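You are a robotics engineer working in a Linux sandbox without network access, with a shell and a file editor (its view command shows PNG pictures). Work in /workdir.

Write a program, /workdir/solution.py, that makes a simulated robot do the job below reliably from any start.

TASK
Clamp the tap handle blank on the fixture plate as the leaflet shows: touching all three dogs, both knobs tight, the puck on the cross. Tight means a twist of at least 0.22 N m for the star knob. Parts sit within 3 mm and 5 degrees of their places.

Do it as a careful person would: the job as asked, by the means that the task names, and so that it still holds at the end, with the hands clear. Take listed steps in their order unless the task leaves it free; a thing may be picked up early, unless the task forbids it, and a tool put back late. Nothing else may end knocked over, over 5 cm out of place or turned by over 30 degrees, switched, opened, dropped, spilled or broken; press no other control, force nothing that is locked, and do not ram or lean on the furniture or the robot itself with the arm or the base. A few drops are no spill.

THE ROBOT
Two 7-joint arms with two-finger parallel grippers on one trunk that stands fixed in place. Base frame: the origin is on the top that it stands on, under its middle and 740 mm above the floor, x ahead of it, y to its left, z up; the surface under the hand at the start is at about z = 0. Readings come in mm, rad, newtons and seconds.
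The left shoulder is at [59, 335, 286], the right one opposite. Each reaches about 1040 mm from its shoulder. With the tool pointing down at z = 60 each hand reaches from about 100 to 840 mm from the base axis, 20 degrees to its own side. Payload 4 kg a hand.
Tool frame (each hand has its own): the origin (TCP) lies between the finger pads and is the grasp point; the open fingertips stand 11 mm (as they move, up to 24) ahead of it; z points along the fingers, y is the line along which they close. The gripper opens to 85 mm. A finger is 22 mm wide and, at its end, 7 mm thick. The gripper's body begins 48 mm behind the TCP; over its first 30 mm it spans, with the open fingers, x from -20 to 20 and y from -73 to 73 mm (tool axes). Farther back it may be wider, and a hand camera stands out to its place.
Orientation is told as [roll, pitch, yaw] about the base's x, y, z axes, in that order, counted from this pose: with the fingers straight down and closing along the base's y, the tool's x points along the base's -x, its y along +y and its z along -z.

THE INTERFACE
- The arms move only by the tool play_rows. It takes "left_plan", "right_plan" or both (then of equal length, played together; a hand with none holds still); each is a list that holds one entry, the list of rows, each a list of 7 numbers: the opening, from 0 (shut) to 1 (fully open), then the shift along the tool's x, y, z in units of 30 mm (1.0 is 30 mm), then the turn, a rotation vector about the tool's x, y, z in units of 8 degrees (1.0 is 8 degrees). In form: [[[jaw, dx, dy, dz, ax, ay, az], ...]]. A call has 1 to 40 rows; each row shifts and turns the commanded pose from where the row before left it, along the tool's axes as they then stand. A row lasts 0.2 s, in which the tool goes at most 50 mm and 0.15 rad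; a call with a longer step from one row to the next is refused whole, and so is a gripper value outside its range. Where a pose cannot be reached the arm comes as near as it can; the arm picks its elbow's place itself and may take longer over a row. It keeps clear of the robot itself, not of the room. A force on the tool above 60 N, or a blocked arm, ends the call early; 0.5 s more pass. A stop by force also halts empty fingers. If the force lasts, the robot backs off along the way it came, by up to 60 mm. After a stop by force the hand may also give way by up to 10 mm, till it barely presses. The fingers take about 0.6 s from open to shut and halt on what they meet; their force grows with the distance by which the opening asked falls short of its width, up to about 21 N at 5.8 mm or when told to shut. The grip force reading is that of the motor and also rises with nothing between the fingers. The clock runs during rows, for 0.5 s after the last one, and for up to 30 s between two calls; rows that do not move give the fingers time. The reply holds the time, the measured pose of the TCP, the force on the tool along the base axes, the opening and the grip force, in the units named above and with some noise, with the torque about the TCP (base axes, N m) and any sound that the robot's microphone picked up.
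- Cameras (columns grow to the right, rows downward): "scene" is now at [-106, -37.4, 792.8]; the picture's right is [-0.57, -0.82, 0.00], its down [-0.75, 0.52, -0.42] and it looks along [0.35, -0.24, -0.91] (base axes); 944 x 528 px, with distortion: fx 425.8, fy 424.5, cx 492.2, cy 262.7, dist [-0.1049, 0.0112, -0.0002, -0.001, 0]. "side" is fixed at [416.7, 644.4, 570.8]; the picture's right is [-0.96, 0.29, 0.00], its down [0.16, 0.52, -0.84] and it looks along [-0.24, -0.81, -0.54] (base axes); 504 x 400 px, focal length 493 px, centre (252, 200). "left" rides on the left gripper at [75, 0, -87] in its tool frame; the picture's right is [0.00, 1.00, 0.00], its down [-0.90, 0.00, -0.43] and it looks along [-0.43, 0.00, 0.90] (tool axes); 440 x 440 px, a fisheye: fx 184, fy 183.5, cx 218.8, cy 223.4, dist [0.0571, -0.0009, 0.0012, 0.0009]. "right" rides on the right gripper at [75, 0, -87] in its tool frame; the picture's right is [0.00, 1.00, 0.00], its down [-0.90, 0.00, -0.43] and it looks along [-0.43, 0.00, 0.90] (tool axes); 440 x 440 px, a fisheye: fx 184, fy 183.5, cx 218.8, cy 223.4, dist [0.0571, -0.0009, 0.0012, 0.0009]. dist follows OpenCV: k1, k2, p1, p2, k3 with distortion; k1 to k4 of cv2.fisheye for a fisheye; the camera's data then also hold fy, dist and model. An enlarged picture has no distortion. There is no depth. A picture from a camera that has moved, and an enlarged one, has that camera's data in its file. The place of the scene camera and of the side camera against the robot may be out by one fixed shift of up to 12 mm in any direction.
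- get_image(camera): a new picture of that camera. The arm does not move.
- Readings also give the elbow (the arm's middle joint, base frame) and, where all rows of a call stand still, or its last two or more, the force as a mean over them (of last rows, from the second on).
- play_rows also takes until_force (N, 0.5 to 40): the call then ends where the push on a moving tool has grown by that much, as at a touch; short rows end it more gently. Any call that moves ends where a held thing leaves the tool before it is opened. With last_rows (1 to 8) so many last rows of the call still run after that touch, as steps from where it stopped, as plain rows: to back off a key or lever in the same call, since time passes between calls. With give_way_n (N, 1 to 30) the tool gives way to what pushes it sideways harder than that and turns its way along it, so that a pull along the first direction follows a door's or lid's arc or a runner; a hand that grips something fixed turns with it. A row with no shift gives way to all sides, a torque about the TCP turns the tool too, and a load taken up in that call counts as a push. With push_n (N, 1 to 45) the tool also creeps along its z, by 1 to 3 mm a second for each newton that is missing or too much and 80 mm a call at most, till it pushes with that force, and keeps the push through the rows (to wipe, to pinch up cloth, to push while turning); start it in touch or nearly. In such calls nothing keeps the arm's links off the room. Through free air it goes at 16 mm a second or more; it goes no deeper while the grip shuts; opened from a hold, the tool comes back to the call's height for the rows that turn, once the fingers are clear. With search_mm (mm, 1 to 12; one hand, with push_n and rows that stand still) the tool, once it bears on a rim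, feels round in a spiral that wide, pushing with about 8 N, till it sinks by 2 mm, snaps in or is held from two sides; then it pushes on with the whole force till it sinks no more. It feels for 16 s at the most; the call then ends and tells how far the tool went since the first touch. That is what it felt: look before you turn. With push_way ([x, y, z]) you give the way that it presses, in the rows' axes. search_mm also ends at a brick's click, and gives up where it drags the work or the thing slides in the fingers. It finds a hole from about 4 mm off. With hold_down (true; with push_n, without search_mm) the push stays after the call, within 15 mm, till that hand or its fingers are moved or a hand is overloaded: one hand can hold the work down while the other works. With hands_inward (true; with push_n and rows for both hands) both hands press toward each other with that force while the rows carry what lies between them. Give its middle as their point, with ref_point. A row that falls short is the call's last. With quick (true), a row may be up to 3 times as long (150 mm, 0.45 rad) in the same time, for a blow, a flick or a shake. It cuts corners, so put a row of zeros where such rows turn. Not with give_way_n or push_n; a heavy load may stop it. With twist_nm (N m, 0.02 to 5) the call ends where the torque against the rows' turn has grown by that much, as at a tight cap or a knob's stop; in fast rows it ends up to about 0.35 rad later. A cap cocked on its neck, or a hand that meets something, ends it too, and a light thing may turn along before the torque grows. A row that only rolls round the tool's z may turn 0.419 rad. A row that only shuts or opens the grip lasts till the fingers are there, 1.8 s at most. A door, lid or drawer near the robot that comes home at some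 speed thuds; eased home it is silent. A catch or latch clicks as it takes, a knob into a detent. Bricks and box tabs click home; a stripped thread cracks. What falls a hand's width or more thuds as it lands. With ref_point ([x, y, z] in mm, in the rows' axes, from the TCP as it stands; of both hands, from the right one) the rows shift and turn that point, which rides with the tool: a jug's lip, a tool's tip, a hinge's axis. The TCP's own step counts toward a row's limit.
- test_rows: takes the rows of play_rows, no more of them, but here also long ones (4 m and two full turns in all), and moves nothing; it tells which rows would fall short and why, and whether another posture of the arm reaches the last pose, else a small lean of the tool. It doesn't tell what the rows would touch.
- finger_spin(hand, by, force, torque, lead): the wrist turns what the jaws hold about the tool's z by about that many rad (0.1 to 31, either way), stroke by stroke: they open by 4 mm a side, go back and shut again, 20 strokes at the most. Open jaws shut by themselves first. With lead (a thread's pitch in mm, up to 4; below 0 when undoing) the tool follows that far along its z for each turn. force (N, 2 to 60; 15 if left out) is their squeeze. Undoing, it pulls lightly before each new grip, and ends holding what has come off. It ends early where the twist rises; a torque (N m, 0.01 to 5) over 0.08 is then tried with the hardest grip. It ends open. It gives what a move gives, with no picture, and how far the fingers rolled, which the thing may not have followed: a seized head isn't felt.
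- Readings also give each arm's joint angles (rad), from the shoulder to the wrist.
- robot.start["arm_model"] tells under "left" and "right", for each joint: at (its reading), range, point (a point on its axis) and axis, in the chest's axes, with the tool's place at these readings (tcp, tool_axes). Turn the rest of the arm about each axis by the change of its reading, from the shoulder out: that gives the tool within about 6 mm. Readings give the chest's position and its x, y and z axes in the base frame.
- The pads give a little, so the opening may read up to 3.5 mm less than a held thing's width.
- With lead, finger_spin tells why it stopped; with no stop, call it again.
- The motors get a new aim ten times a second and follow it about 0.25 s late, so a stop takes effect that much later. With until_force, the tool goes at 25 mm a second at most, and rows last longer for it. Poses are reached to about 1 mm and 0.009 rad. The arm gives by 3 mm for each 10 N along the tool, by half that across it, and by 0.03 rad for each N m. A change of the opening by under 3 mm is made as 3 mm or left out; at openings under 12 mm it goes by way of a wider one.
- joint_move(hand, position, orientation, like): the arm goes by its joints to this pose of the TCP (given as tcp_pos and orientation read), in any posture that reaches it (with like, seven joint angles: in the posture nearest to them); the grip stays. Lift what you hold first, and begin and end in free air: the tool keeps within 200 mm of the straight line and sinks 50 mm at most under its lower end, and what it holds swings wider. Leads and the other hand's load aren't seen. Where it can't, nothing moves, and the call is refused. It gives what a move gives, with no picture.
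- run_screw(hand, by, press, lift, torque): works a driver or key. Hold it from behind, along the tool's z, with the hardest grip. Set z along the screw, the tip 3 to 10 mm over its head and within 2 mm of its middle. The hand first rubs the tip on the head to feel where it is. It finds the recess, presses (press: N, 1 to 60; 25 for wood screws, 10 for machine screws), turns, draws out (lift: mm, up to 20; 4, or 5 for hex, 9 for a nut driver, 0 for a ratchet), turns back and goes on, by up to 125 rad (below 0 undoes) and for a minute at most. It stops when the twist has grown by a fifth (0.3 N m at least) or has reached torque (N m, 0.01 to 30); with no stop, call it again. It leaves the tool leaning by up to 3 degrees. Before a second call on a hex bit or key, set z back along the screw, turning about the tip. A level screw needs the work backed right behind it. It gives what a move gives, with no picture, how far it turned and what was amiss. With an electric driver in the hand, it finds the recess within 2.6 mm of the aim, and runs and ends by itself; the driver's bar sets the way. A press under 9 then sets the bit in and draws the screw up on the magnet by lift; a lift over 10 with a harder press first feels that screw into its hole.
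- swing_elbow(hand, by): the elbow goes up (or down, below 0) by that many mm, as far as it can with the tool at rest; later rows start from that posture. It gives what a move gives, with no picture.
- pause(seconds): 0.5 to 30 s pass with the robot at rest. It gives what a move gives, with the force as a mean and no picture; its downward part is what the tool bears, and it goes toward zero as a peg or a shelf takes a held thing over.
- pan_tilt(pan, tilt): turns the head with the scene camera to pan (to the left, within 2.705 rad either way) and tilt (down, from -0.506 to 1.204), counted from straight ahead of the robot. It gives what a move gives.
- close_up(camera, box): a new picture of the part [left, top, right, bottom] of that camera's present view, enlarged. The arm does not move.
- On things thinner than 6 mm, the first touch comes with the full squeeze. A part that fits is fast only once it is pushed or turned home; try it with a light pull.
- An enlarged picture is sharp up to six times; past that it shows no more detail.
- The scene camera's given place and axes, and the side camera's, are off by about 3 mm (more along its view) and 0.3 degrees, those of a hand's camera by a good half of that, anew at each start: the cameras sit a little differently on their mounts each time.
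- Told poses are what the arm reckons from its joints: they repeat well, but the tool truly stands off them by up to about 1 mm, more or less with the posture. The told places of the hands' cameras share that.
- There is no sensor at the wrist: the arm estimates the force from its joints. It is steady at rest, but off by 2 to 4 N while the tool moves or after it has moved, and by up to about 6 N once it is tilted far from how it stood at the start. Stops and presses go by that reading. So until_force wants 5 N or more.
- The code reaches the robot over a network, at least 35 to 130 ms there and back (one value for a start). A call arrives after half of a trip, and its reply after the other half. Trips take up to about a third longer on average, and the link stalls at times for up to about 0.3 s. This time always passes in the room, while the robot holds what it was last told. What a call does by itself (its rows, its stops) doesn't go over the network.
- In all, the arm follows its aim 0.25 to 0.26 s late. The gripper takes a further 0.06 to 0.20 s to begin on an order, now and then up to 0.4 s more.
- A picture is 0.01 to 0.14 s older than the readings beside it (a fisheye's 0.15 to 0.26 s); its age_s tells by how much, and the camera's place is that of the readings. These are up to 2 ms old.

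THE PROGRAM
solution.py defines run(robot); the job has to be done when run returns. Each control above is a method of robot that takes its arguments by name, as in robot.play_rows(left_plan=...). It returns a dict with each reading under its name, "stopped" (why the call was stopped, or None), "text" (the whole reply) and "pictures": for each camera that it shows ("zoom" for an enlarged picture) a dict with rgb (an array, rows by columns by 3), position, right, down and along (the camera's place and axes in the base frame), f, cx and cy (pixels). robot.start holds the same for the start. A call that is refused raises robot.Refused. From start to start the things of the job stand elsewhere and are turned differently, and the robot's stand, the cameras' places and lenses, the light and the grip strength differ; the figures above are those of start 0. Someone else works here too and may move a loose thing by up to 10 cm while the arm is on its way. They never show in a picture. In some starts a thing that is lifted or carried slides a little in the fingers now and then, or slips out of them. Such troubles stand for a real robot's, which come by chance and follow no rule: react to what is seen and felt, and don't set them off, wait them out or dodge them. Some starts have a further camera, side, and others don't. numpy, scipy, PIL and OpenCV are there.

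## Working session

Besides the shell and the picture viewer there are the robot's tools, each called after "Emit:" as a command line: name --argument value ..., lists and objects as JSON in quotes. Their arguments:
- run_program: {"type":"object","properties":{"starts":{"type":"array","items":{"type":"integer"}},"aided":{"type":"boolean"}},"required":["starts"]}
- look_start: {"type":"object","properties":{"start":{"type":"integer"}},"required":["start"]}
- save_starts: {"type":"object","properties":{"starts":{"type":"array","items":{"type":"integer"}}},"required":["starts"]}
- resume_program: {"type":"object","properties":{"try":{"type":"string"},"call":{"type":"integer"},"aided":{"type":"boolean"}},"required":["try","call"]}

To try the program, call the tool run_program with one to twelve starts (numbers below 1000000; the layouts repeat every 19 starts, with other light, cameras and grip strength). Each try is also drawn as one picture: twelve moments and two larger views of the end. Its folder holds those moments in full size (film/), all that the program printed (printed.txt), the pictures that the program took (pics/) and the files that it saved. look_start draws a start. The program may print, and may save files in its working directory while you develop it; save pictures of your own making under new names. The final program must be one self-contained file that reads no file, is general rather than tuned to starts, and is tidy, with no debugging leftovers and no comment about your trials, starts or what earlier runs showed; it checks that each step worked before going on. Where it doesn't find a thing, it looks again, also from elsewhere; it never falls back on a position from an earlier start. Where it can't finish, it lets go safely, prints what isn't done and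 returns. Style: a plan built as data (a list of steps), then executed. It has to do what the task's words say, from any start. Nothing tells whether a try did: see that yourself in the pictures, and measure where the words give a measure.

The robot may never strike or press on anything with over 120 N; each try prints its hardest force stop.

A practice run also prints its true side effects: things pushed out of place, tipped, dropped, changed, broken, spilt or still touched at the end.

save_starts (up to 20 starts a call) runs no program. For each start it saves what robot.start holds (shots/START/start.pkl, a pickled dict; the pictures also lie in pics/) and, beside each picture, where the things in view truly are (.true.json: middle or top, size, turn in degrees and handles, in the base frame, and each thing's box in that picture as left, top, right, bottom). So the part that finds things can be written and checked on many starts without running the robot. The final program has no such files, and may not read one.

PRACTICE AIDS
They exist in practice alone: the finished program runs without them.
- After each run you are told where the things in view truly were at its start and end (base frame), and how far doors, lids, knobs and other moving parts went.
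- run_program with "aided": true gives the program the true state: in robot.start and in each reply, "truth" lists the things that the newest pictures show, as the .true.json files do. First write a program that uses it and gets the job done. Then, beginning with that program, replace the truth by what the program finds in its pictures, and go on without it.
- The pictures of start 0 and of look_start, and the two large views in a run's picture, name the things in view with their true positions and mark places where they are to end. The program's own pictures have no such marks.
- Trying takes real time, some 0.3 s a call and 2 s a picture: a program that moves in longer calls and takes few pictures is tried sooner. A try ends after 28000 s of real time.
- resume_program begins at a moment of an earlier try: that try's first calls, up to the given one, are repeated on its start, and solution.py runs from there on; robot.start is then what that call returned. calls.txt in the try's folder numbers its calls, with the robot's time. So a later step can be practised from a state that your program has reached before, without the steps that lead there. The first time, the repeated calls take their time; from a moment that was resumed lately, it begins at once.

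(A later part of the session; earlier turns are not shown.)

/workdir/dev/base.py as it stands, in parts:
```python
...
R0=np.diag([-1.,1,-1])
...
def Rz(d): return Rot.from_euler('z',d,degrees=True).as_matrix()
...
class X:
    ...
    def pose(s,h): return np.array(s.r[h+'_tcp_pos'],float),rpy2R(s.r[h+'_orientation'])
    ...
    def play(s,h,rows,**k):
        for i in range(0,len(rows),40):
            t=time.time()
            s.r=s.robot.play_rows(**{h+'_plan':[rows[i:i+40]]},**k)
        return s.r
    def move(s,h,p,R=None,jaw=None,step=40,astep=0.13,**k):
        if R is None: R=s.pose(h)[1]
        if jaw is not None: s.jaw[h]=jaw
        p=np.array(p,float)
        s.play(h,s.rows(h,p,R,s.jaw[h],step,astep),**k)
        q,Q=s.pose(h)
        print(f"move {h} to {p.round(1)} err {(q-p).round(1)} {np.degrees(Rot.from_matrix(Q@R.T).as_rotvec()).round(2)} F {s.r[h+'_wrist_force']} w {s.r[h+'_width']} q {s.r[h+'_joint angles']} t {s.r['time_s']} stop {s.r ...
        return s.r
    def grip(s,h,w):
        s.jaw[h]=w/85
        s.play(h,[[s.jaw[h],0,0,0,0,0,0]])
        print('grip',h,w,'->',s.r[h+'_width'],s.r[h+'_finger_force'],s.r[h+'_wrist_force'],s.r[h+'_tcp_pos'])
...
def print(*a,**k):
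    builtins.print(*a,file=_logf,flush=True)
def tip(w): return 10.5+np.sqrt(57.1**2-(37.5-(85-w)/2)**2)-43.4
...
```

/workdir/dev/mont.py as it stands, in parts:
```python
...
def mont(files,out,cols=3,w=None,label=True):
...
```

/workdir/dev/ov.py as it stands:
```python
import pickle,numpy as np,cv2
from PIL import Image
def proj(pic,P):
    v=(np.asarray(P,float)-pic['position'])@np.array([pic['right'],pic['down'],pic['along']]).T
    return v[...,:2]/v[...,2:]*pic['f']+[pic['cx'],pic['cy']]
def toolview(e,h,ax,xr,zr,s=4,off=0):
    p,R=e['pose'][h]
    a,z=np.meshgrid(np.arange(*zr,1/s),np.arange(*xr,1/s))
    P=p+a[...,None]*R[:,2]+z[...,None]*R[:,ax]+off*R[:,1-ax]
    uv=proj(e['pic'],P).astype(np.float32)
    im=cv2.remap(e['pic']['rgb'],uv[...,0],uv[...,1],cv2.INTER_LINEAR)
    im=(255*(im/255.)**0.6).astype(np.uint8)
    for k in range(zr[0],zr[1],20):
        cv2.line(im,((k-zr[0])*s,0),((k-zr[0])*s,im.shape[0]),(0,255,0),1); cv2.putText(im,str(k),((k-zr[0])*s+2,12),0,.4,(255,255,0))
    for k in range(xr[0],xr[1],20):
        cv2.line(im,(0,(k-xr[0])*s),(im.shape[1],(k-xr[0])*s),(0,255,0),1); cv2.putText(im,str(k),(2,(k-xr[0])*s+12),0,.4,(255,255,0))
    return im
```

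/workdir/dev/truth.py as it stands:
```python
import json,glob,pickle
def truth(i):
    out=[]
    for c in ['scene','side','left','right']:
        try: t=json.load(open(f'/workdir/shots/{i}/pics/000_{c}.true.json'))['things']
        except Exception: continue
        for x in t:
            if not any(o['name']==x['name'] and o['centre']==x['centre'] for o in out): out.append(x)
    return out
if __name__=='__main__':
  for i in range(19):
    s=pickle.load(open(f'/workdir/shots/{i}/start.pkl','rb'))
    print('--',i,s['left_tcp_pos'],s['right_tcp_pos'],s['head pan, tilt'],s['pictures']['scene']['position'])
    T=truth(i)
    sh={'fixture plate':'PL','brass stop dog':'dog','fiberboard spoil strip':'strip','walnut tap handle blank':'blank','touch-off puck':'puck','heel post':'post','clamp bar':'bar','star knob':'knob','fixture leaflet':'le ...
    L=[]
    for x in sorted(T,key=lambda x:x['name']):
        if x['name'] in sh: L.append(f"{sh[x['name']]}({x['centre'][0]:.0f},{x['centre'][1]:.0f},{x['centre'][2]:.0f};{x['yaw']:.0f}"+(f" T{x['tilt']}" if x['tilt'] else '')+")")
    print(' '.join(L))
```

View /workdir/pics/a.png

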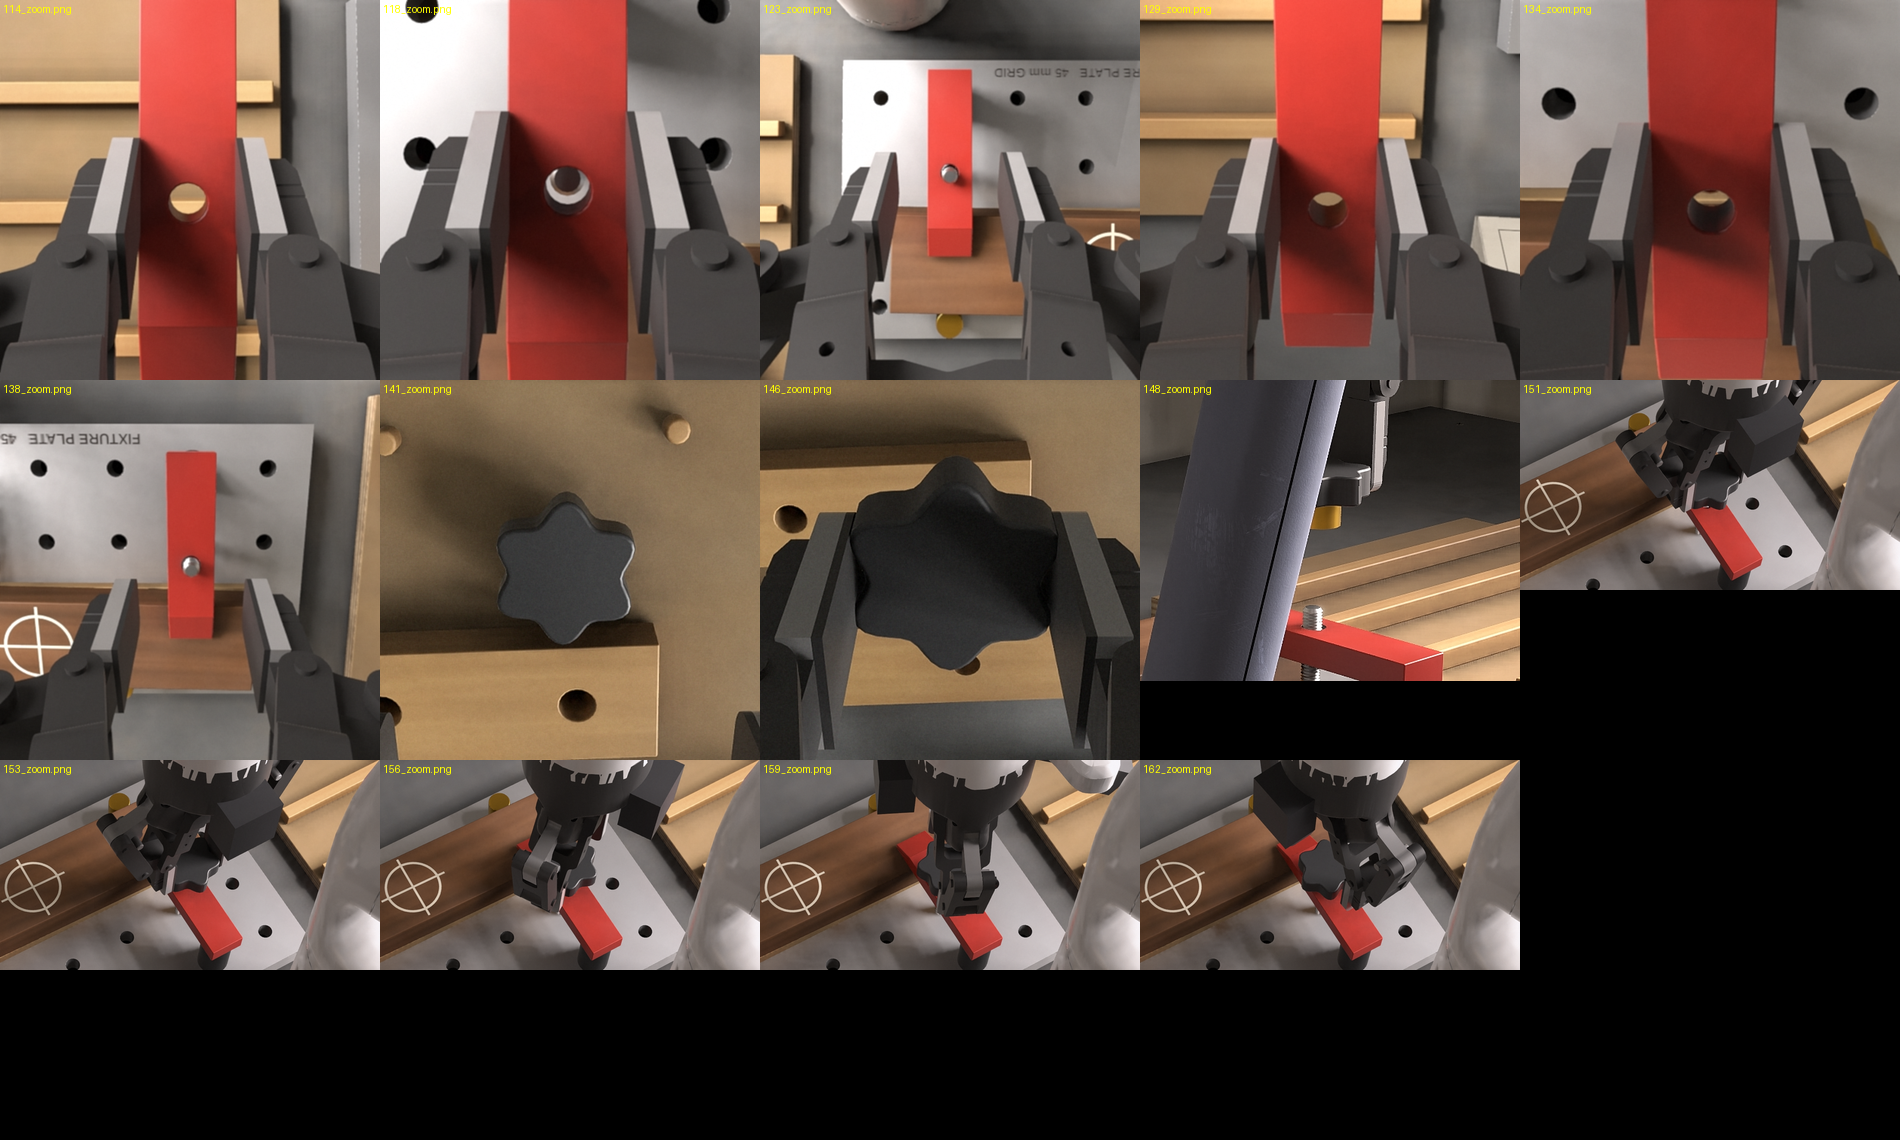

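```bash
cd /workdir; grep -n " 271.7 s" runs/011_start16/calls.txt; cat > dev/e7.py <<'E'
def run(robot):
    x=X(robot); x.jaw['left']=0; h='left'
    def T():
        t=[t for t in x.r['truth'] if 'knob' in t['name'] and t['centre'][1]<-200]
        r=x.r
        print(r['time_s'],r[h+'_tcp_pos'],r[h+'_orientation'],'F',r[h+'_wrist_force'],'T',r[h+'_ft_torque'],'w',r[h+'_width'],r['stopped'],[(a['centre'],a['yaw'],a['tilt'],a['foot_top_z']) for a in t],{k:v for k,v in r.items() if 'sound' in k or 'hear' in k})
    robot.get_image(camera='left')
    a=np.radians(20)/np.radians(8)
    for i in range(12):
        x.play(h,[[0,0,0,0,0,0,a]]*6,twist_nm=0.3); T()
        if x.r['stopped']: break
        x.play(h,[[50/85,0,0,0,0,0,0]]); T()
        x.play(h,[[50/85,0,0,0,0,0,-a]]*6)
        z=[t for t in robot.get_image(camera='left')['truth'] if 'knob' in t['name'] and t['centre'][1]<-200][0]['foot_top_z'][0]
        x.move(h,[200,-290,z+12+tip(38)],jaw=50/85)
        x.play(h,[[0,0,0,0,0,0,0]]); T()
    print(x.r['text'])
    x.play(h,[[0,0,0,0,0,0,0]]*3); T()
    x.play(h,[[0,0,0,0,0,0,.3]]*10,twist_nm=0.3); T()
    x.play(h,[[0,0,0,0,0,0,0]]*3); T()
    x.play(h,[[50/85,0,0,0,0,0,0]]); T()
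E
cat dev/base.py dev/e7.py > solution.py
```

```text
127:127 271.7 s play_rows
```

Emit:
resume_program --try "011_start16" --call 127 --aided true

```text
start 16: the program ran to its end; ended at 373 s after 77 calls; force stops 0; side effects: none; picture: runs/012_start16/film.png
truly, at the start (base frame, mm): fixture plate middle [220.0, -200.0, 35.0], turned -90.0 degrees; brass stop dog middle [287.0, 19.0, 30.0], turned -143.0 degrees; brass stop dog middle [193.0, -8.0, 18.0], turned 140.0 degrees; brass stop dog middle [211.0, 26.0, 30.0], turned 59.0 degrees; fiberboard spoil strip middle [260.0, -605.0, 26.0], turned 0.0 degrees; walnut tap handle blank middle [260.0, -518.0, 34.0], turned 0.0 degrees; touch-off puck middle [352.0, 7.0, 16.0], turned 43.0 degrees; heel post middle [180.0, 91.0, 35.0], turned -139.0 degrees; clamp bar middle [200.0, -440.0, 28.0], turned -90.0 degrees; heel post middle [291.0, 163.0, 35.0], turned 172.0 degrees; clamp bar middle [320.0, -440.0, 28.0], turned -90.0 degrees; star knob middle [260.0, 103.0, 24.0], turned 178.0 degrees; star knob middle [351.0, 95.0, 12.0], turned -174.0 degrees; fixture leaflet middle [502.0, -162.0, 133.0], turned -94.0 degrees; pin board middle [225.0, 100.0, 14.0], turned -88.0 degrees
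truly, at the end (base frame, mm): fixture plate middle [220.0, -200.0, 35.0], turned -90.0 degrees; brass stop dog middle [245.0, -65.0, 22.0], turned -140.0 degrees; brass stop dog middle [290.0, -290.0, 22.0], turned 135.0 degrees; brass stop dog middle [290.0, -155.0, 22.0], turned 59.0 degrees; fiberboard spoil strip middle [254.0, -198.0, 22.0], turned 90.0 degrees; walnut tap handle blank middle [254.0, -198.0, 38.0], turned 89.0 degrees; touch-off puck middle [352.0, 7.0, 16.0], turned 43.0 degrees; heel post middle [155.0, -110.0, 27.0], turned -135.0 degrees; clamp bar middle [195.0, -290.0, 56.0], turned -90.0 degrees; heel post middle [155.0, -290.0, 27.0], turned 172.0 degrees; clamp bar middle [195.0, -110.0, 56.0], turned -90.0 degrees; star knob middle [200.0, -290.0, 76.0], turned 156.0 degrees; star knob middle [351.0, 95.0, 12.0], turned -174.0 degrees; stock board middle [260.0, -520.0, 11.0], turned -90.0 degrees; blue towel middle [122.0, -797.0, 24.0], its own corners [[117.0, -742.0, 1.0], [-6.0, -775.0, 15.0], [116.0, -845.0, 48.0], [248.0, -710.0, 1.0]], 22% lying open; fixture leaflet middle [506.0, -158.0, 133.0], turned -93.0 degrees
```

```bash
cd /workdir; R=$(ls -d runs/* | tail -1); grep -vE "^move|^left_|^right_|^chest|^head" $R/log.txt | cut -c1-260
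```

```text
274.4 [200.6, -289.9, 103.4] [0.0, -0.003, 1.053] F [-0.9, -1.1, -1.4] T [0.09, -0.08, -0.1] w 38.0 None [([200.0, -290.0, 80.0], 59.0, 0, [69.0, 92.0])] {}
275.4 [200.6, -290.0, 103.6] [0.0, -0.003, 1.045] F [-0.6, -0.3, 2.3] T [0.12, -0.06, -0.14] w 50.4 None [([200.0, -290.0, 80.0], 59.0, 0, [69.0, 92.0])] {}
280.2 [201.0, -290.0, 102.9] [-0.002, 0.004, 3.14] F [-0.1, 0.4, 2.1] T [-0.01, 0.04, -0.04] w 37.6 None [([200.0, -290.0, 80.0], 59.0, 0, [69.0, 92.0])] {}
282.2 [199.8, -291.0, 102.4] [-0.004, 0.005, 1.043] F [-1.0, -1.7, 1.9] T [-0.02, 0.03, -0.07] w 37.6 None [([200.0, -290.0, 80.0], -61.0, 0, [68.0, 91.0])] {}
283.6 [200.7, -290.1, 103.8] [-0.003, 0.002, 1.045] F [-0.4, 1.0, 1.3] T [-0.13, 0.0, -0.12] w 50.4 None [([200.0, -290.0, 80.0], -61.0, 0, [68.0, 91.0])] {}
288.3 [200.2, -290.1, 102.9] [-0.002, 0.0, -3.14] F [-0.4, -1.0, 1.9] T [-0.26, -0.09, -0.04] w 37.6 None [([200.0, -290.0, 80.0], -61.0, 0, [68.0, 91.0])] {}
290.4 [200.2, -290.1, 102.5] [-0.005, 0.002, 1.049] F [-0.4, -0.3, 2.1] T [-0.25, -0.39, -0.02] w 37.6 None [([200.0, -290.0, 80.0], 180.0, 0, [68.0, 91.0])] {}
291.4 [199.3, -289.7, 102.6] [-0.005, 0.002, 1.049] F [-1.7, 0.6, 2.3] T [0.0, -0.15, -0.06] w 50.4 None [([200.0, -290.0, 80.0], 179.0, 0, [68.0, 91.0])] {}
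296.0 [199.8, -290.2, 103.0] [0.0, -0.002, -3.138] F [0.3, 0.2, 5.1] T [0.09, 0.13, 0.02] w 37.6 None [([200.0, -290.0, 80.0], 180.0, 0, [68.0, 91.0])] {}
298.1 [200.5, -289.8, 102.5] [-0.004, 0.0, 1.045] F [-1.1, 0.1, 2.2] T [0.05, -0.23, 0.0] w 37.6 None [([200.0, -290.0, 79.0], 59.0, 0, [68.0, 91.0])] {}
299.1 [200.5, -289.8, 102.5] [-0.004, 0.0, 1.045] F [-1.3, -0.9, 2.3] T [0.09, -0.26, -0.04] w 50.4 None [([200.0, -290.0, 79.0], 59.0, 0, [68.0, 91.0])] {}
303.8 [199.3, -290.0, 102.4] [0.002, -0.001, -3.14] F [0.6, -2.5, 2.9] T [0.07, 0.14, 0.08] w 37.6 None [([200.0, -290.0, 79.0], 60.0, 0, [68.0, 91.0])] {}
306.0 [200.4, -289.4, 102.0] [-0.007, 0.002, 1.047] F [1.2, -2.2, 3.6] T [0.12, 0.09, -0.02] w 37.6 None [([200.0, -290.0, 79.0], -60.0, 0, [67.0, 90.0])] {}
307.0 [199.9, -289.7, 102.6] [-0.005, 0.002, 1.045] F [-0.9, -0.5, 3.4] T [-0.04, -0.09, -0.1] w 50.4 None [([200.0, -290.0, 79.0], -61.0, 0, [67.0, 90.0])] {}
311.4 [199.6, -290.1, 100.6] [0.0, -0.002, -3.14] F [-0.5, -0.4, 2.7] T [0.06, 0.0, -0.01] w 37.6 None [([200.0, -290.0, 79.0], -60.0, 0, [67.0, 90.0])] {}
313.4 [200.2, -289.8, 100.1] [-0.003, 0.0, 1.047] F [-1.3, 0.6, 3.5] T [-0.01, 0.01, -0.02] w 37.6 None [([200.0, -290.0, 78.0], 180.0, 0, [67.0, 90.0])] {}
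314.4 [199.6, -290.5, 100.6] [-0.004, 0.0, 1.049] F [0.3, 0.3, 3.6] T [-0.07, 0.13, -0.07] w 50.4 None [([200.0, -290.0, 78.0], 180.0, 0, [67.0, 90.0])] {}
319.1 [199.8, -290.3, 100.9] [-0.002, -0.002, 3.14] F [-1.1, 1.4, 2.5] T [-0.11, -0.18, -0.03] w 37.6 None [([200.0, -290.0, 78.0], 180.0, 0, [67.0, 90.0])] {}
321.1 [200.4, -289.8, 100.3] [-0.005, 0.0, 1.045] F [-1.8, 1.1, 2.4] T [-0.16, -0.13, -0.06] w 37.6 None [([200.0, -290.0, 78.0], 60.0, 0, [66.0, 89.0])] {}
322.1 [200.5, -289.9, 100.4] [-0.005, 0.0, 1.047] F [-0.7, 1.1, 1.8] T [-0.19, -0.04, -0.07] w 50.4 None [([200.0, -290.0, 78.0], 60.0, 0, [66.0, 89.0])] {}
326.7 [199.6, -290.2, 100.5] [0.002, -0.002, -3.14] F [-1.0, 0.9, 3.1] T [-0.21, -0.14, -0.04] w 37.6 None [([200.0, -290.0, 78.0], 60.0, 0, [66.0, 89.0])] {}
328.8 [200.6, -289.5, 100.0] [-0.003, -0.002, 1.047] F [0.7, 0.5, 1.4] T [0.21, -0.07, -0.02] w 37.6 None [([200.0, -290.0, 77.0], -60.0, 0, [66.0, 89.0])] {}
329.8 [199.8, -289.9, 100.4] [-0.003, -0.002, 1.047] F [-0.4, -0.2, 1.7] T [0.07, 0.03, -0.14] w 50.4 None [([200.0, -290.0, 77.0], -60.0, 0, [66.0, 89.0])] {}
334.2 [199.5, -290.2, 100.4] [0.0, -0.002, 3.138] F [-0.4, -1.3, 2.1] T [0.15, 0.08, -0.07] w 37.6 None [([200.0, -290.0, 77.0], -60.0, 0, [66.0, 89.0])] {}
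337.2 [200.5, -289.7, 99.8] [-0.005, -0.004, 1.047] F [-1.1, 2.9, 1.9] T [-0.26, -0.34, 0.0] w 37.6 None [([200.0, -290.0, 77.0], 180.0, 0, [65.0, 89.0])] {}
338.2 [199.2, -290.2, 99.9] [0.003, -0.004, 1.047] F [-1.6, -0.4, 2.5] T [0.08, -0.13, 0.08] w 50.4 None [([200.0, -290.0, 77.0], 180.0, 0, [66.0, 89.0])] {}
342.6 [200.3, -290.3, 100.5] [0.001, 0.0, -3.142] F [-1.9, 1.4, 5.6] T [-0.13, -0.21, -0.11] w 37.6 None [([200.0, -290.0, 77.0], 180.0, 0, [65.0, 89.0])] {}
346.2 [199.9, -290.6, 100.0] [-0.002, 0.004, 1.05] F [-3.3, -1.7, 2.3] T [-0.28, -0.27, -0.06] w 37.6 None [([200.0, -290.0, 77.0], 60.0, 0, [65.0, 88.0])] {}
347.4 [200.6, -289.6, 100.2] [-0.002, 0.002, 1.049] F [-1.6, 0.5, 2.5] T [-0.08, -0.19, -0.12] w 50.4 None [([200.0, -290.0, 77.0], 60.0, 0, [65.0, 88.0])] {}
352.0 [199.7, -290.0, 100.0] [-0.001, -0.002, -3.139] F [-1.6, -0.7, 2.5] T [-0.38, -0.08, -0.03] w 37.6 None [([200.0, -290.0, 77.0], 60.0, 0, [65.0, 88.0])] {}
354.0 [200.4, -289.8, 99.7] [-0.003, 0.0, 1.047] F [-2.8, 1.1, 1.9] T [0.03, -0.49, -0.07] w 37.6 None [([200.0, -290.0, 76.0], -60.0, 0, [65.0, 88.0])] {}
355.2 [200.4, -289.8, 99.8] [-0.003, 0.0, 1.047] F [-2.4, 0.4, 1.9] T [0.03, -0.45, -0.09] w 50.4 None [([200.0, -290.0, 76.0], -60.0, 0, [65.0, 88.0])] {}
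359.8 [200.2, -290.2, 98.8] [0.0, -0.002, -3.141] F [-1.1, -0.5, 2.6] T [-0.04, -0.07, -0.07] w 37.6 None [([200.0, -290.0, 76.0], -60.0, 0, [65.0, 88.0])] {}
362.4 [200.0, -290.2, 98.4] [-0.003, 0.001, 1.049] F [-2.4, -0.1, 1.7] T [-0.03, -0.04, -0.03] w 37.6 None [([200.0, -290.0, 76.0], 180.0, 0, [64.0, 87.0])] {}
363.4 [200.1, -290.2, 98.1] [-0.005, 0.0, 1.049] F [-1.0, -0.2, 2.0] T [0.01, 0.0, -0.03] w 50.4 None [([200.0, -290.0, 76.0], 180.0, 0, [64.0, 87.0])] {}
367.4 [200.3, -290.0, 98.3] [0.004, -0.002, 3.14] F [-0.5, -2.0, 2.9] T [-0.29, -0.04, -0.02] w 37.6 None [([200.0, -290.0, 76.0], 180.0, 0, [64.0, 87.0])] {}
time_s: 367.4
left joints allow a turn about the tool's z of: [2.443, -2.094]
368.6 [200.3, -290.0, 98.3] [0.004, -0.002, 3.14] F [-0.6, -1.9, 2.9] T [-0.29, -0.04, -0.01] w 37.6 None [([200.0, -290.0, 76.0], 180.0, 0, [64.0, 87.0])] {}
371.3 [200.3, -290.1, 98.2] [0.003, -0.002, 2.721] F [-1.2, 1.8, 1.0] T [-0.23, -0.01, -0.01] w 37.6 None [([200.0, -290.0, 76.0], 156.0, 0, [64.0, 87.0])] {}
372.4 [200.3, -290.1, 98.2] [0.003, -0.002, 2.721] F [-1.2, 2.0, 1.0] T [-0.22, -0.02, -0.04] w 37.6 None [([200.0, -290.0, 76.0], 156.0, 0, [64.0, 87.0])] {}
373.4 [200.4, -290.2, 98.3] [0.003, -0.002, 2.721] F [-1.4, -0.3, 1.0] T [0.15, -0.11, -0.07] w 50.4 None [([200.0, -290.0, 76.0], 156.0, 0, [64.0, 87.0])] {}
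```

```bash
cd /workdir; cat > dev/e8.py <<'E'
def run(robot):
    x=X(robot); x.jaw['left']=0; h='left'
    def T(tag=''):
        t=[t for t in x.r['truth'] if ('knob' in t['name'] or 'bar' in t['name']) and abs(t['centre'][1]-x.pose(h)[0][1])<30]
        r=x.r
        print(tag,r['time_s'],r[h+'_tcp_pos'],r[h+'_orientation'][2],'F',r[h+'_wrist_force'],'T',r[h+'_ft_torque'][2],r.get('left_mean torque'),'w',r[h+'_width'],(r['stopped'] or '')[:90],[(a['centre'],a['yaw'],a['tilt']) for a in t],{k:v for k,v in r.items() if 'sound' in k or 'hear' in k or 'micro' in k})
    robot.get_image(camera='left')
    a=23.9/8; o=50/85
    x.play(h,[[0,0,0,0,0,0,a]]*5); 
    for i in range(10):
        x.play(h,[[o,0,0,0,0,0,0]]+[[o,0,0,0,0,0,-3*.999]]*10+[[0,0,0,0,0,0,0]]); T('regrip')
        x.play(h,[[0,0,0,1.25*24/360/30,0,0,3*.999]]*10,twist_nm=0.25); T('turn')
        if x.r['stopped']: break
    x.play(h,[[0,0,0,0,0,0,0]]*3); T(); print(x.r['text'])
    for tq in (0.2,0.3):
        x.play(h,[[0,0,0,0,0,0,.15]]*20,twist_nm=tq); T('slow')
        x.play(h,[[0,0,0,0,0,0,0]]*3); T()
    x.play(h,[[o,0,0,0,0,0,0]]); T('open')
    x.play(h,[[0,0,0,0,0,0,0]]); T('shut')
    x.play(h,[[0,0,0,0,0,0,.15]]*20,twist_nm=.4); T('slow')
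    x.play(h,[[o,0,0,0,0,0,0]]); T('open')
    x.jaw[h]=o
    x.move(h,[200,-290,160]); R=Rz(186)@R0
    x.move(h,[250,-100,160],R); x.move(h,[351,95,140],R); x.move(h,[351,95,12+tip(38)],R); x.grip(h,0); x.move(h,[351,95,140],R); x.move(h,[200,-110,140],R)
    x.fine(h,[202,-110,70+12+tip(38)+3],R); robot.get_image(camera='left')
    x.move(h,[202,-110,60+12+tip(38)],R,step=2,until_force=6); T('off 2')
    x.play(h,[[0,0,0,0,0,0,0]]*3,push_n=6,search_mm=3); T('search'); x.say(h)
    x.play(h,[[0,0,0,0,0,0,a]]*5,push_n=5); T('turn')
    x.play(h,[[0,0,0,-.1,0,0,0]]*2,until_force=6); T('pull')
E
cat dev/base.py dev/e8.py > solution.py
```

```text
(no output)
```

Emit:
resume_program --try "011_start16" --call 127 --aided true

```text
start 16: the program ran to its end; ended at 411 s after 43 calls; force stops 0; side effects: star knob is still touched; picture: runs/013_start16/film.png
truly, at the start (base frame, mm): fixture plate middle [220.0, -200.0, 35.0], turned -90.0 degrees; brass stop dog middle [287.0, 19.0, 30.0], turned -143.0 degrees; brass stop dog middle [193.0, -8.0, 18.0], turned 140.0 degrees; brass stop dog middle [211.0, 26.0, 30.0], turned 59.0 degrees; fiberboard spoil strip middle [260.0, -605.0, 26.0], turned 0.0 degrees; walnut tap handle blank middle [260.0, -518.0, 34.0], turned 0.0 degrees; touch-off puck middle [352.0, 7.0, 16.0], turned 43.0 degrees; heel post middle [180.0, 91.0, 35.0], turned -139.0 degrees; clamp bar middle [200.0, -440.0, 28.0], turned -90.0 degrees; heel post middle [291.0, 163.0, 35.0], turned 172.0 degrees; clamp bar middle [320.0, -440.0, 28.0], turned -90.0 degrees; star knob middle [260.0, 103.0, 24.0], turned 178.0 degrees; star knob middle [351.0, 95.0, 12.0], turned -174.0 degrees; fixture leaflet middle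 [502.0, -162.0, 133.0], turned -94.0 degrees; pin board middle [225.0, 100.0, 14.0], turned -88.0 degrees
truly, at the end (base frame, mm): fixture plate middle [220.0, -200.0, 35.0], turned -90.0 degrees; brass stop dog middle [245.0, -65.0, 22.0], turned -140.0 degrees; brass stop dog middle [290.0, -290.0, 22.0], turned 135.0 degrees; brass stop dog middle [290.0, -155.0, 22.0], turned 59.0 degrees; fiberboard spoil strip middle [254.0, -198.0, 22.0], turned 90.0 degrees; walnut tap handle blank middle [254.0, -198.0, 38.0], turned 89.0 degrees; touch-off puck middle [352.0, 7.0, 16.0], turned 43.0 degrees; heel post middle [155.0, -109.0, 27.0], turned -135.0 degrees; clamp bar middle [195.0, -290.0, 56.0], turned -90.0 degrees; heel post middle [155.0, -290.0, 27.0], turned 171.0 degrees; clamp bar middle [195.0, -110.0, 56.0], turned -90.0 degrees; star knob middle [200.0, -290.0, 73.0], turned -166.0 degrees; star knob middle [200.0, -110.0, 80.0], turned 67.0 degrees; pin board middle [225.0, 100.0, 14.0], turned -88.0 degrees; fixture leaflet middle [506.0, -158.0, 133.0], turned -93.0 degrees; blue towel middle [122.0, -797.0, 24.0], its own corners [[117.0, -742.0, 1.0], [-6.0, -775.0, 15.0], [116.0, -845.0, 48.0], [248.0, -710.0, 1.0]], 22% lying open
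```

```bash
cd /workdir; R=$(ls -d runs/* | tail -1); grep -vE "^move|^left_[tojewf]|^right_|^chest|^head" $R/log.txt | cut -c1-280
```

```text
regrip 280.1 [200.0, -289.7, 103.9] -1.042 F [-0.6, 0.7, 3.1] T -0.13 None w 37.6  [([195.0, -290.0, 56.0], -90.0, 0), ([200.0, -290.0, 80.0], 59.0, 0)] {}
turn 286.7 [200.0, -290.4, 103.2] 1.056 F [-0.8, 0.3, 2.9] T 0.01 None w 37.6  [([195.0, -290.0, 56.0], -90.0, 0), ([200.0, -290.0, 80.0], 180.0, 0)] {}
regrip 293.0 [200.0, -289.9, 102.5] -1.038 F [-1.4, 0.3, 3.1] T -0.05 None w 37.6  [([195.0, -290.0, 56.0], -90.0, 0), ([200.0, -290.0, 80.0], -180.0, 0)] {}
turn 298.4 [200.1, -290.5, 101.6] 1.061 F [-0.9, 0.0, 2.5] T 0.02 None w 37.6  [([195.0, -290.0, 56.0], -90.0, 0), ([200.0, -290.0, 79.0], -60.0, 0)] {}
regrip 304.0 [200.4, -290.5, 101.7] -1.035 F [2.5, -2.3, 2.4] T -0.07 None w 37.6  [([195.0, -290.0, 56.0], -90.0, 0), ([200.0, -290.0, 79.0], -59.0, 0)] {}
turn 307.9 [200.4, -289.9, 101.0] 1.056 F [-0.8, 1.5, 2.2] T 0.01 None w 37.6  [([195.0, -290.0, 56.0], -90.0, 0), ([200.0, -290.0, 78.0], 60.0, 0)] {}
regrip 313.3 [200.1, -289.8, 100.6] -1.044 F [-1.2, 0.6, 2.1] T -0.07 None w 37.6  [([195.0, -290.0, 56.0], -90.0, 0), ([200.0, -290.0, 78.0], 60.0, 0)] {}
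turn 317.3 [200.1, -290.5, 99.8] 1.058 F [-1.1, 0.5, 2.4] T -0.01 None w 37.6  [([195.0, -290.0, 56.0], -90.0, 0), ([200.0, -290.0, 77.0], -179.0, 0)] {}
regrip 323.3 [200.3, -290.0, 99.8] -1.042 F [0.0, 0.5, 1.7] T 0.02 None w 37.6  [([195.0, -290.0, 56.0], -90.0, 0), ([200.0, -290.0, 77.0], -179.0, 0)] {}
turn 327.2 [200.3, -290.0, 99.0] 1.059 F [-1.2, 1.1, 2.5] T -0.02 None w 37.6  [([195.0, -290.0, 56.0], -90.0, 0), ([200.0, -290.0, 76.0], -59.0, 0)] {}
regrip 332.6 [200.1, -289.7, 98.6] -1.044 F [-0.4, -0.3, 3.3] T -0.1 None w 37.6  [([195.0, -290.0, 56.0], -90.0, 0), ([200.0, -290.0, 76.0], -59.0, 0)] {}
turn 338.6 [200.2, -290.4, 97.8] 1.056 F [-0.6, 0.1, 2.4] T -0.05 None w 37.6  [([195.0, -290.0, 56.0], -90.0, 0), ([200.0, -290.0, 75.0], 61.0, 0)] {}
regrip 344.5 [200.5, -290.3, 97.9] -1.037 F [1.5, -2.1, 2.2] T 0.09 None w 37.6  [([195.0, -290.0, 56.0], -90.0, 0), ([200.0, -290.0, 75.0], 61.0, 0)] {}
turn 348.5 [200.7, -289.8, 97.0] 1.06 F [-2.4, 1.0, 2.7] T -0.06 None w 37.6  [([195.0, -290.0, 56.0], -90.0, 0), ([200.0, -290.0, 75.0], -179.0, 0)] {}
regrip 354.3 [199.9, -289.4, 96.3] -1.036 F [-1.2, 0.7, 3.3] T -0.11 None w 37.6  [([195.0, -290.0, 56.0], -90.0, 0), ([200.0, -290.0, 75.0], -179.0, 0)] {}
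turn 360.1 [200.0, -290.7, 95.2] 1.052 F [0.3, -2.4, 2.7] T 0.07 None w 37.6  [([195.0, -290.0, 56.0], -90.0, 0), ([200.0, -290.0, 74.0], -59.0, 0)] {}
regrip 366.0 [200.2, -290.0, 95.7] -1.039 F [-1.7, -0.1, 1.2] T 0.1 None w 37.6  [([195.0, -290.0, 56.0], -90.0, 0), ([200.0, -290.0, 74.0], -59.0, 0)] {}
turn 368.3 [200.5, -290.0, 95.4] -2.869 F [0.9, -0.6, 1.7] T -0.26 None w 37.6 stopped in row 6 (left hand): the torque grew by the amount asked; the commanded pose is n [([195.0, -290.0, 56.0], -90.0, 0), ([200.0, -290.0, 73.0], -164.0, 0)] {}
 369.4 [200.5, -290.0, 95.4] -2.857 F [0.4, -0.1, 1.6] T -0.14 None w 37.6  [([195.0, -290.0, 56.0], -90.0, 0), ([200.0, -290.0, 73.0], -164.0, 0)] {}
time_s: 369.4
left_mean force: [0.59, -0.56, 1.98]
left joints allow a turn about the tool's z of: [2.618, -1.745]
slow 370.5 [200.5, -290.0, 95.4] -2.864 F [0.2, -0.1, 3.8] T -0.05 None w 37.6 stopped in row 3 (left hand): the torque grew by the amount asked; the commanded pose is n [([195.0, -290.0, 56.0], -90.0, 0), ([200.0, -290.0, 73.0], -164.0, 0)] {}
 371.6 [200.5, -290.0, 95.4] -2.862 F [0.1, -2.3, 1.3] T -0.06 None w 37.6  [([195.0, -290.0, 56.0], -90.0, 0), ([200.0, -290.0, 73.0], -164.0, 0)] {}
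slow 372.7 [200.5, -290.0, 95.4] -2.876 F [1.5, -3.0, 1.9] T -0.06 None w 37.6 stopped in row 3 (left hand): the torque grew by the amount asked; the commanded pose is n [([195.0, -290.0, 56.0], -90.0, 0), ([200.0, -290.0, 73.0], -165.0, 0)] {}
 373.9 [200.5, -290.1, 95.4] -2.875 F [-0.2, 1.0, 3.6] T 0.03 None w 37.6  [([195.0, -290.0, 56.0], -90.0, 0), ([200.0, -290.0, 73.0], -164.0, 0)] {}
open 374.8 [200.5, -290.1, 95.3] -2.875 F [-0.6, -0.7, 1.3] T 0.01 None w 50.4  [([195.0, -290.0, 56.0], -90.0, 0), ([200.0, -290.0, 73.0], -164.0, 0)] {}
shut 376.5 [200.4, -290.1, 95.3] -2.875 F [-0.5, -1.0, 1.4] T -0.11 None w 37.6  [([195.0, -290.0, 56.0], -90.0, 0), ([200.0, -290.0, 73.0], -164.0, 0)] {}
slow 377.7 [200.4, -290.1, 95.3] -2.897 F [-1.0, -0.7, 1.4] T -0.18 None w 37.6 stopped in row 4 (left hand): the torque grew by the amount asked; the commanded pose is n [([195.0, -290.0, 56.0], -90.0, 0), ([200.0, -290.0, 73.0], -166.0, 0)] {}
open 378.7 [200.4, -290.0, 95.2] -2.894 F [-0.8, -1.1, 1.2] T -0.01 None w 50.4  [([195.0, -290.0, 56.0], -90.0, 0), ([200.0, -290.0, 73.0], -166.0, 0)] {}
grip left 0 -> 37.6 30.3 [-0.9, 0.9, 3.3] [352.2, 94.6, 35.1]
off 2 393.4 [201.7, -109.8, 104.7] -3.035 F [-1.6, 0.9, 3.1] T 0.04 None w 37.6 stopped in row 4 (left hand): the force on the tool changed by as much as was asked; the c [([195.0, -110.0, 56.0], -90.0, 0), ([201.0, -110.0, 82.0], -174.0, 4)] {}
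search 405.8 [200.2, -110.0, 103.6] -3.032 F [-1.5, 2.5, 2.8] T 0.02 None w 37.6 stopped in row 3 (left hand): it sank and bears again, or is held from two sides; the comm [([195.0, -110.0, 56.0], -90.0, 0), ([200.0, -110.0, 81.0], -173.0, 0)] {}
   SAY left [200.2, -110.0, 103.6] [0.005, 0.021, -3.032] F [-1.5, 2.5, 2.8] T [-0.3, -0.3, 0.02] w 37.6 {'stopped': 'stopped in row 3 (left hand): it sank and bears again, or is held from two sides; the commanded pose is now the measured one', 'time_s': 405.8, 'the left tool wen
turn 409.4 [199.9, -110.3, 103.1] 1.16 F [1.0, -0.2, 3.1] T -0.07 None w 37.6  [([195.0, -110.0, 56.0], -90.0, 0), ([200.0, -110.0, 80.0], 67.0, 0)] {}
pull 410.6 [199.9, -110.3, 103.1] 1.16 F [0.4, -0.8, 2.0] T -0.08 None w 37.6 stopped in row 2 (left hand): the force on the tool changed by as much as was asked; the c [([195.0, -110.0, 56.0], -90.0, 0), ([200.0, -110.0, 80.0], 67.0, 0)] {}
```

```bash
cd /workdir; python3 - <<'E'
import sys; sys.path.insert(0,'dev')
from ov import *; from mont import mont
from truth import truth
def ortho_raw(pic,xr,yr,z,s,g=100):
    Y,X=np.meshgrid(np.arange(yr[1],yr[0],-1/s),np.arange(xr[1],xr[0],-1/s))
    P=np.stack([X,Y,X*0+z],-1).reshape(-1,3)
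    v=(P-pic['position'])@np.array([pic['right'],pic['down'],pic['along']]).T
    uv=cv2.projectPoints(v,np.zeros(3),np.zeros(3),np.array([[pic['f'],0,pic['cx']],[0,pic['fy'],pic['cy']],[0,0,1]]),pic['dist'])[0].reshape(*X.shape,2).astype(np.float32)
    im=cv2.remap(pic['rgb'],uv[...,0],uv[...,1],cv2.INTER_LINEAR)
    for k in range(xr[0],xr[1],g):
        r=int((xr[1]-k)*s); cv2.line(im,(0,r),(im.shape[1],r),(0,255,0),1); cv2.putText(im,str(k),(2,r-2),0,.35,(255,255,0))
    for k in range(yr[0],yr[1],g):
        c=int((yr[1]-k)*s); cv2.line(im,(c,0),(c,im.shape[0]),(0,255,0),1); cv2.putText(im,str(k),(c+2,12),0,.3,(255,255,0))
    return im
ims=[]
for i in (7,12):
    s=pickle.load(open(f'shots/{i}/start.pkl','rb')); ims.append(ortho_raw(s['pictures']['scene'],(-200,900),(-1100,900),0,.42))
mont(ims,'pics/a.png',2)
# leaflet corners, start 7 zooms
import json
def ray(f,u,v):
    c=json.load(open(f)); d=np.array(c['right'])*(u-c['cx'])/c['f']+np.array(c['down'])*(v-c['cy'])/c['f']+np.array(c['along']); return np.array(c['position']),d
o,d=ray('runs/003_start7/pics/010_zoom.json',1809-944,357); print('bottom right',o+d*(2-o[2])/d[2])
o,d=ray('runs/003_start7/pics/001_zoom.json',40,95); print('top left',o+d*(265-o[2])/d[2])
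E
```

```text
bottom right [ 396.76697959 -340.17421644    2.        ]
top left [552.08679378  86.28376579 265.        ]
```

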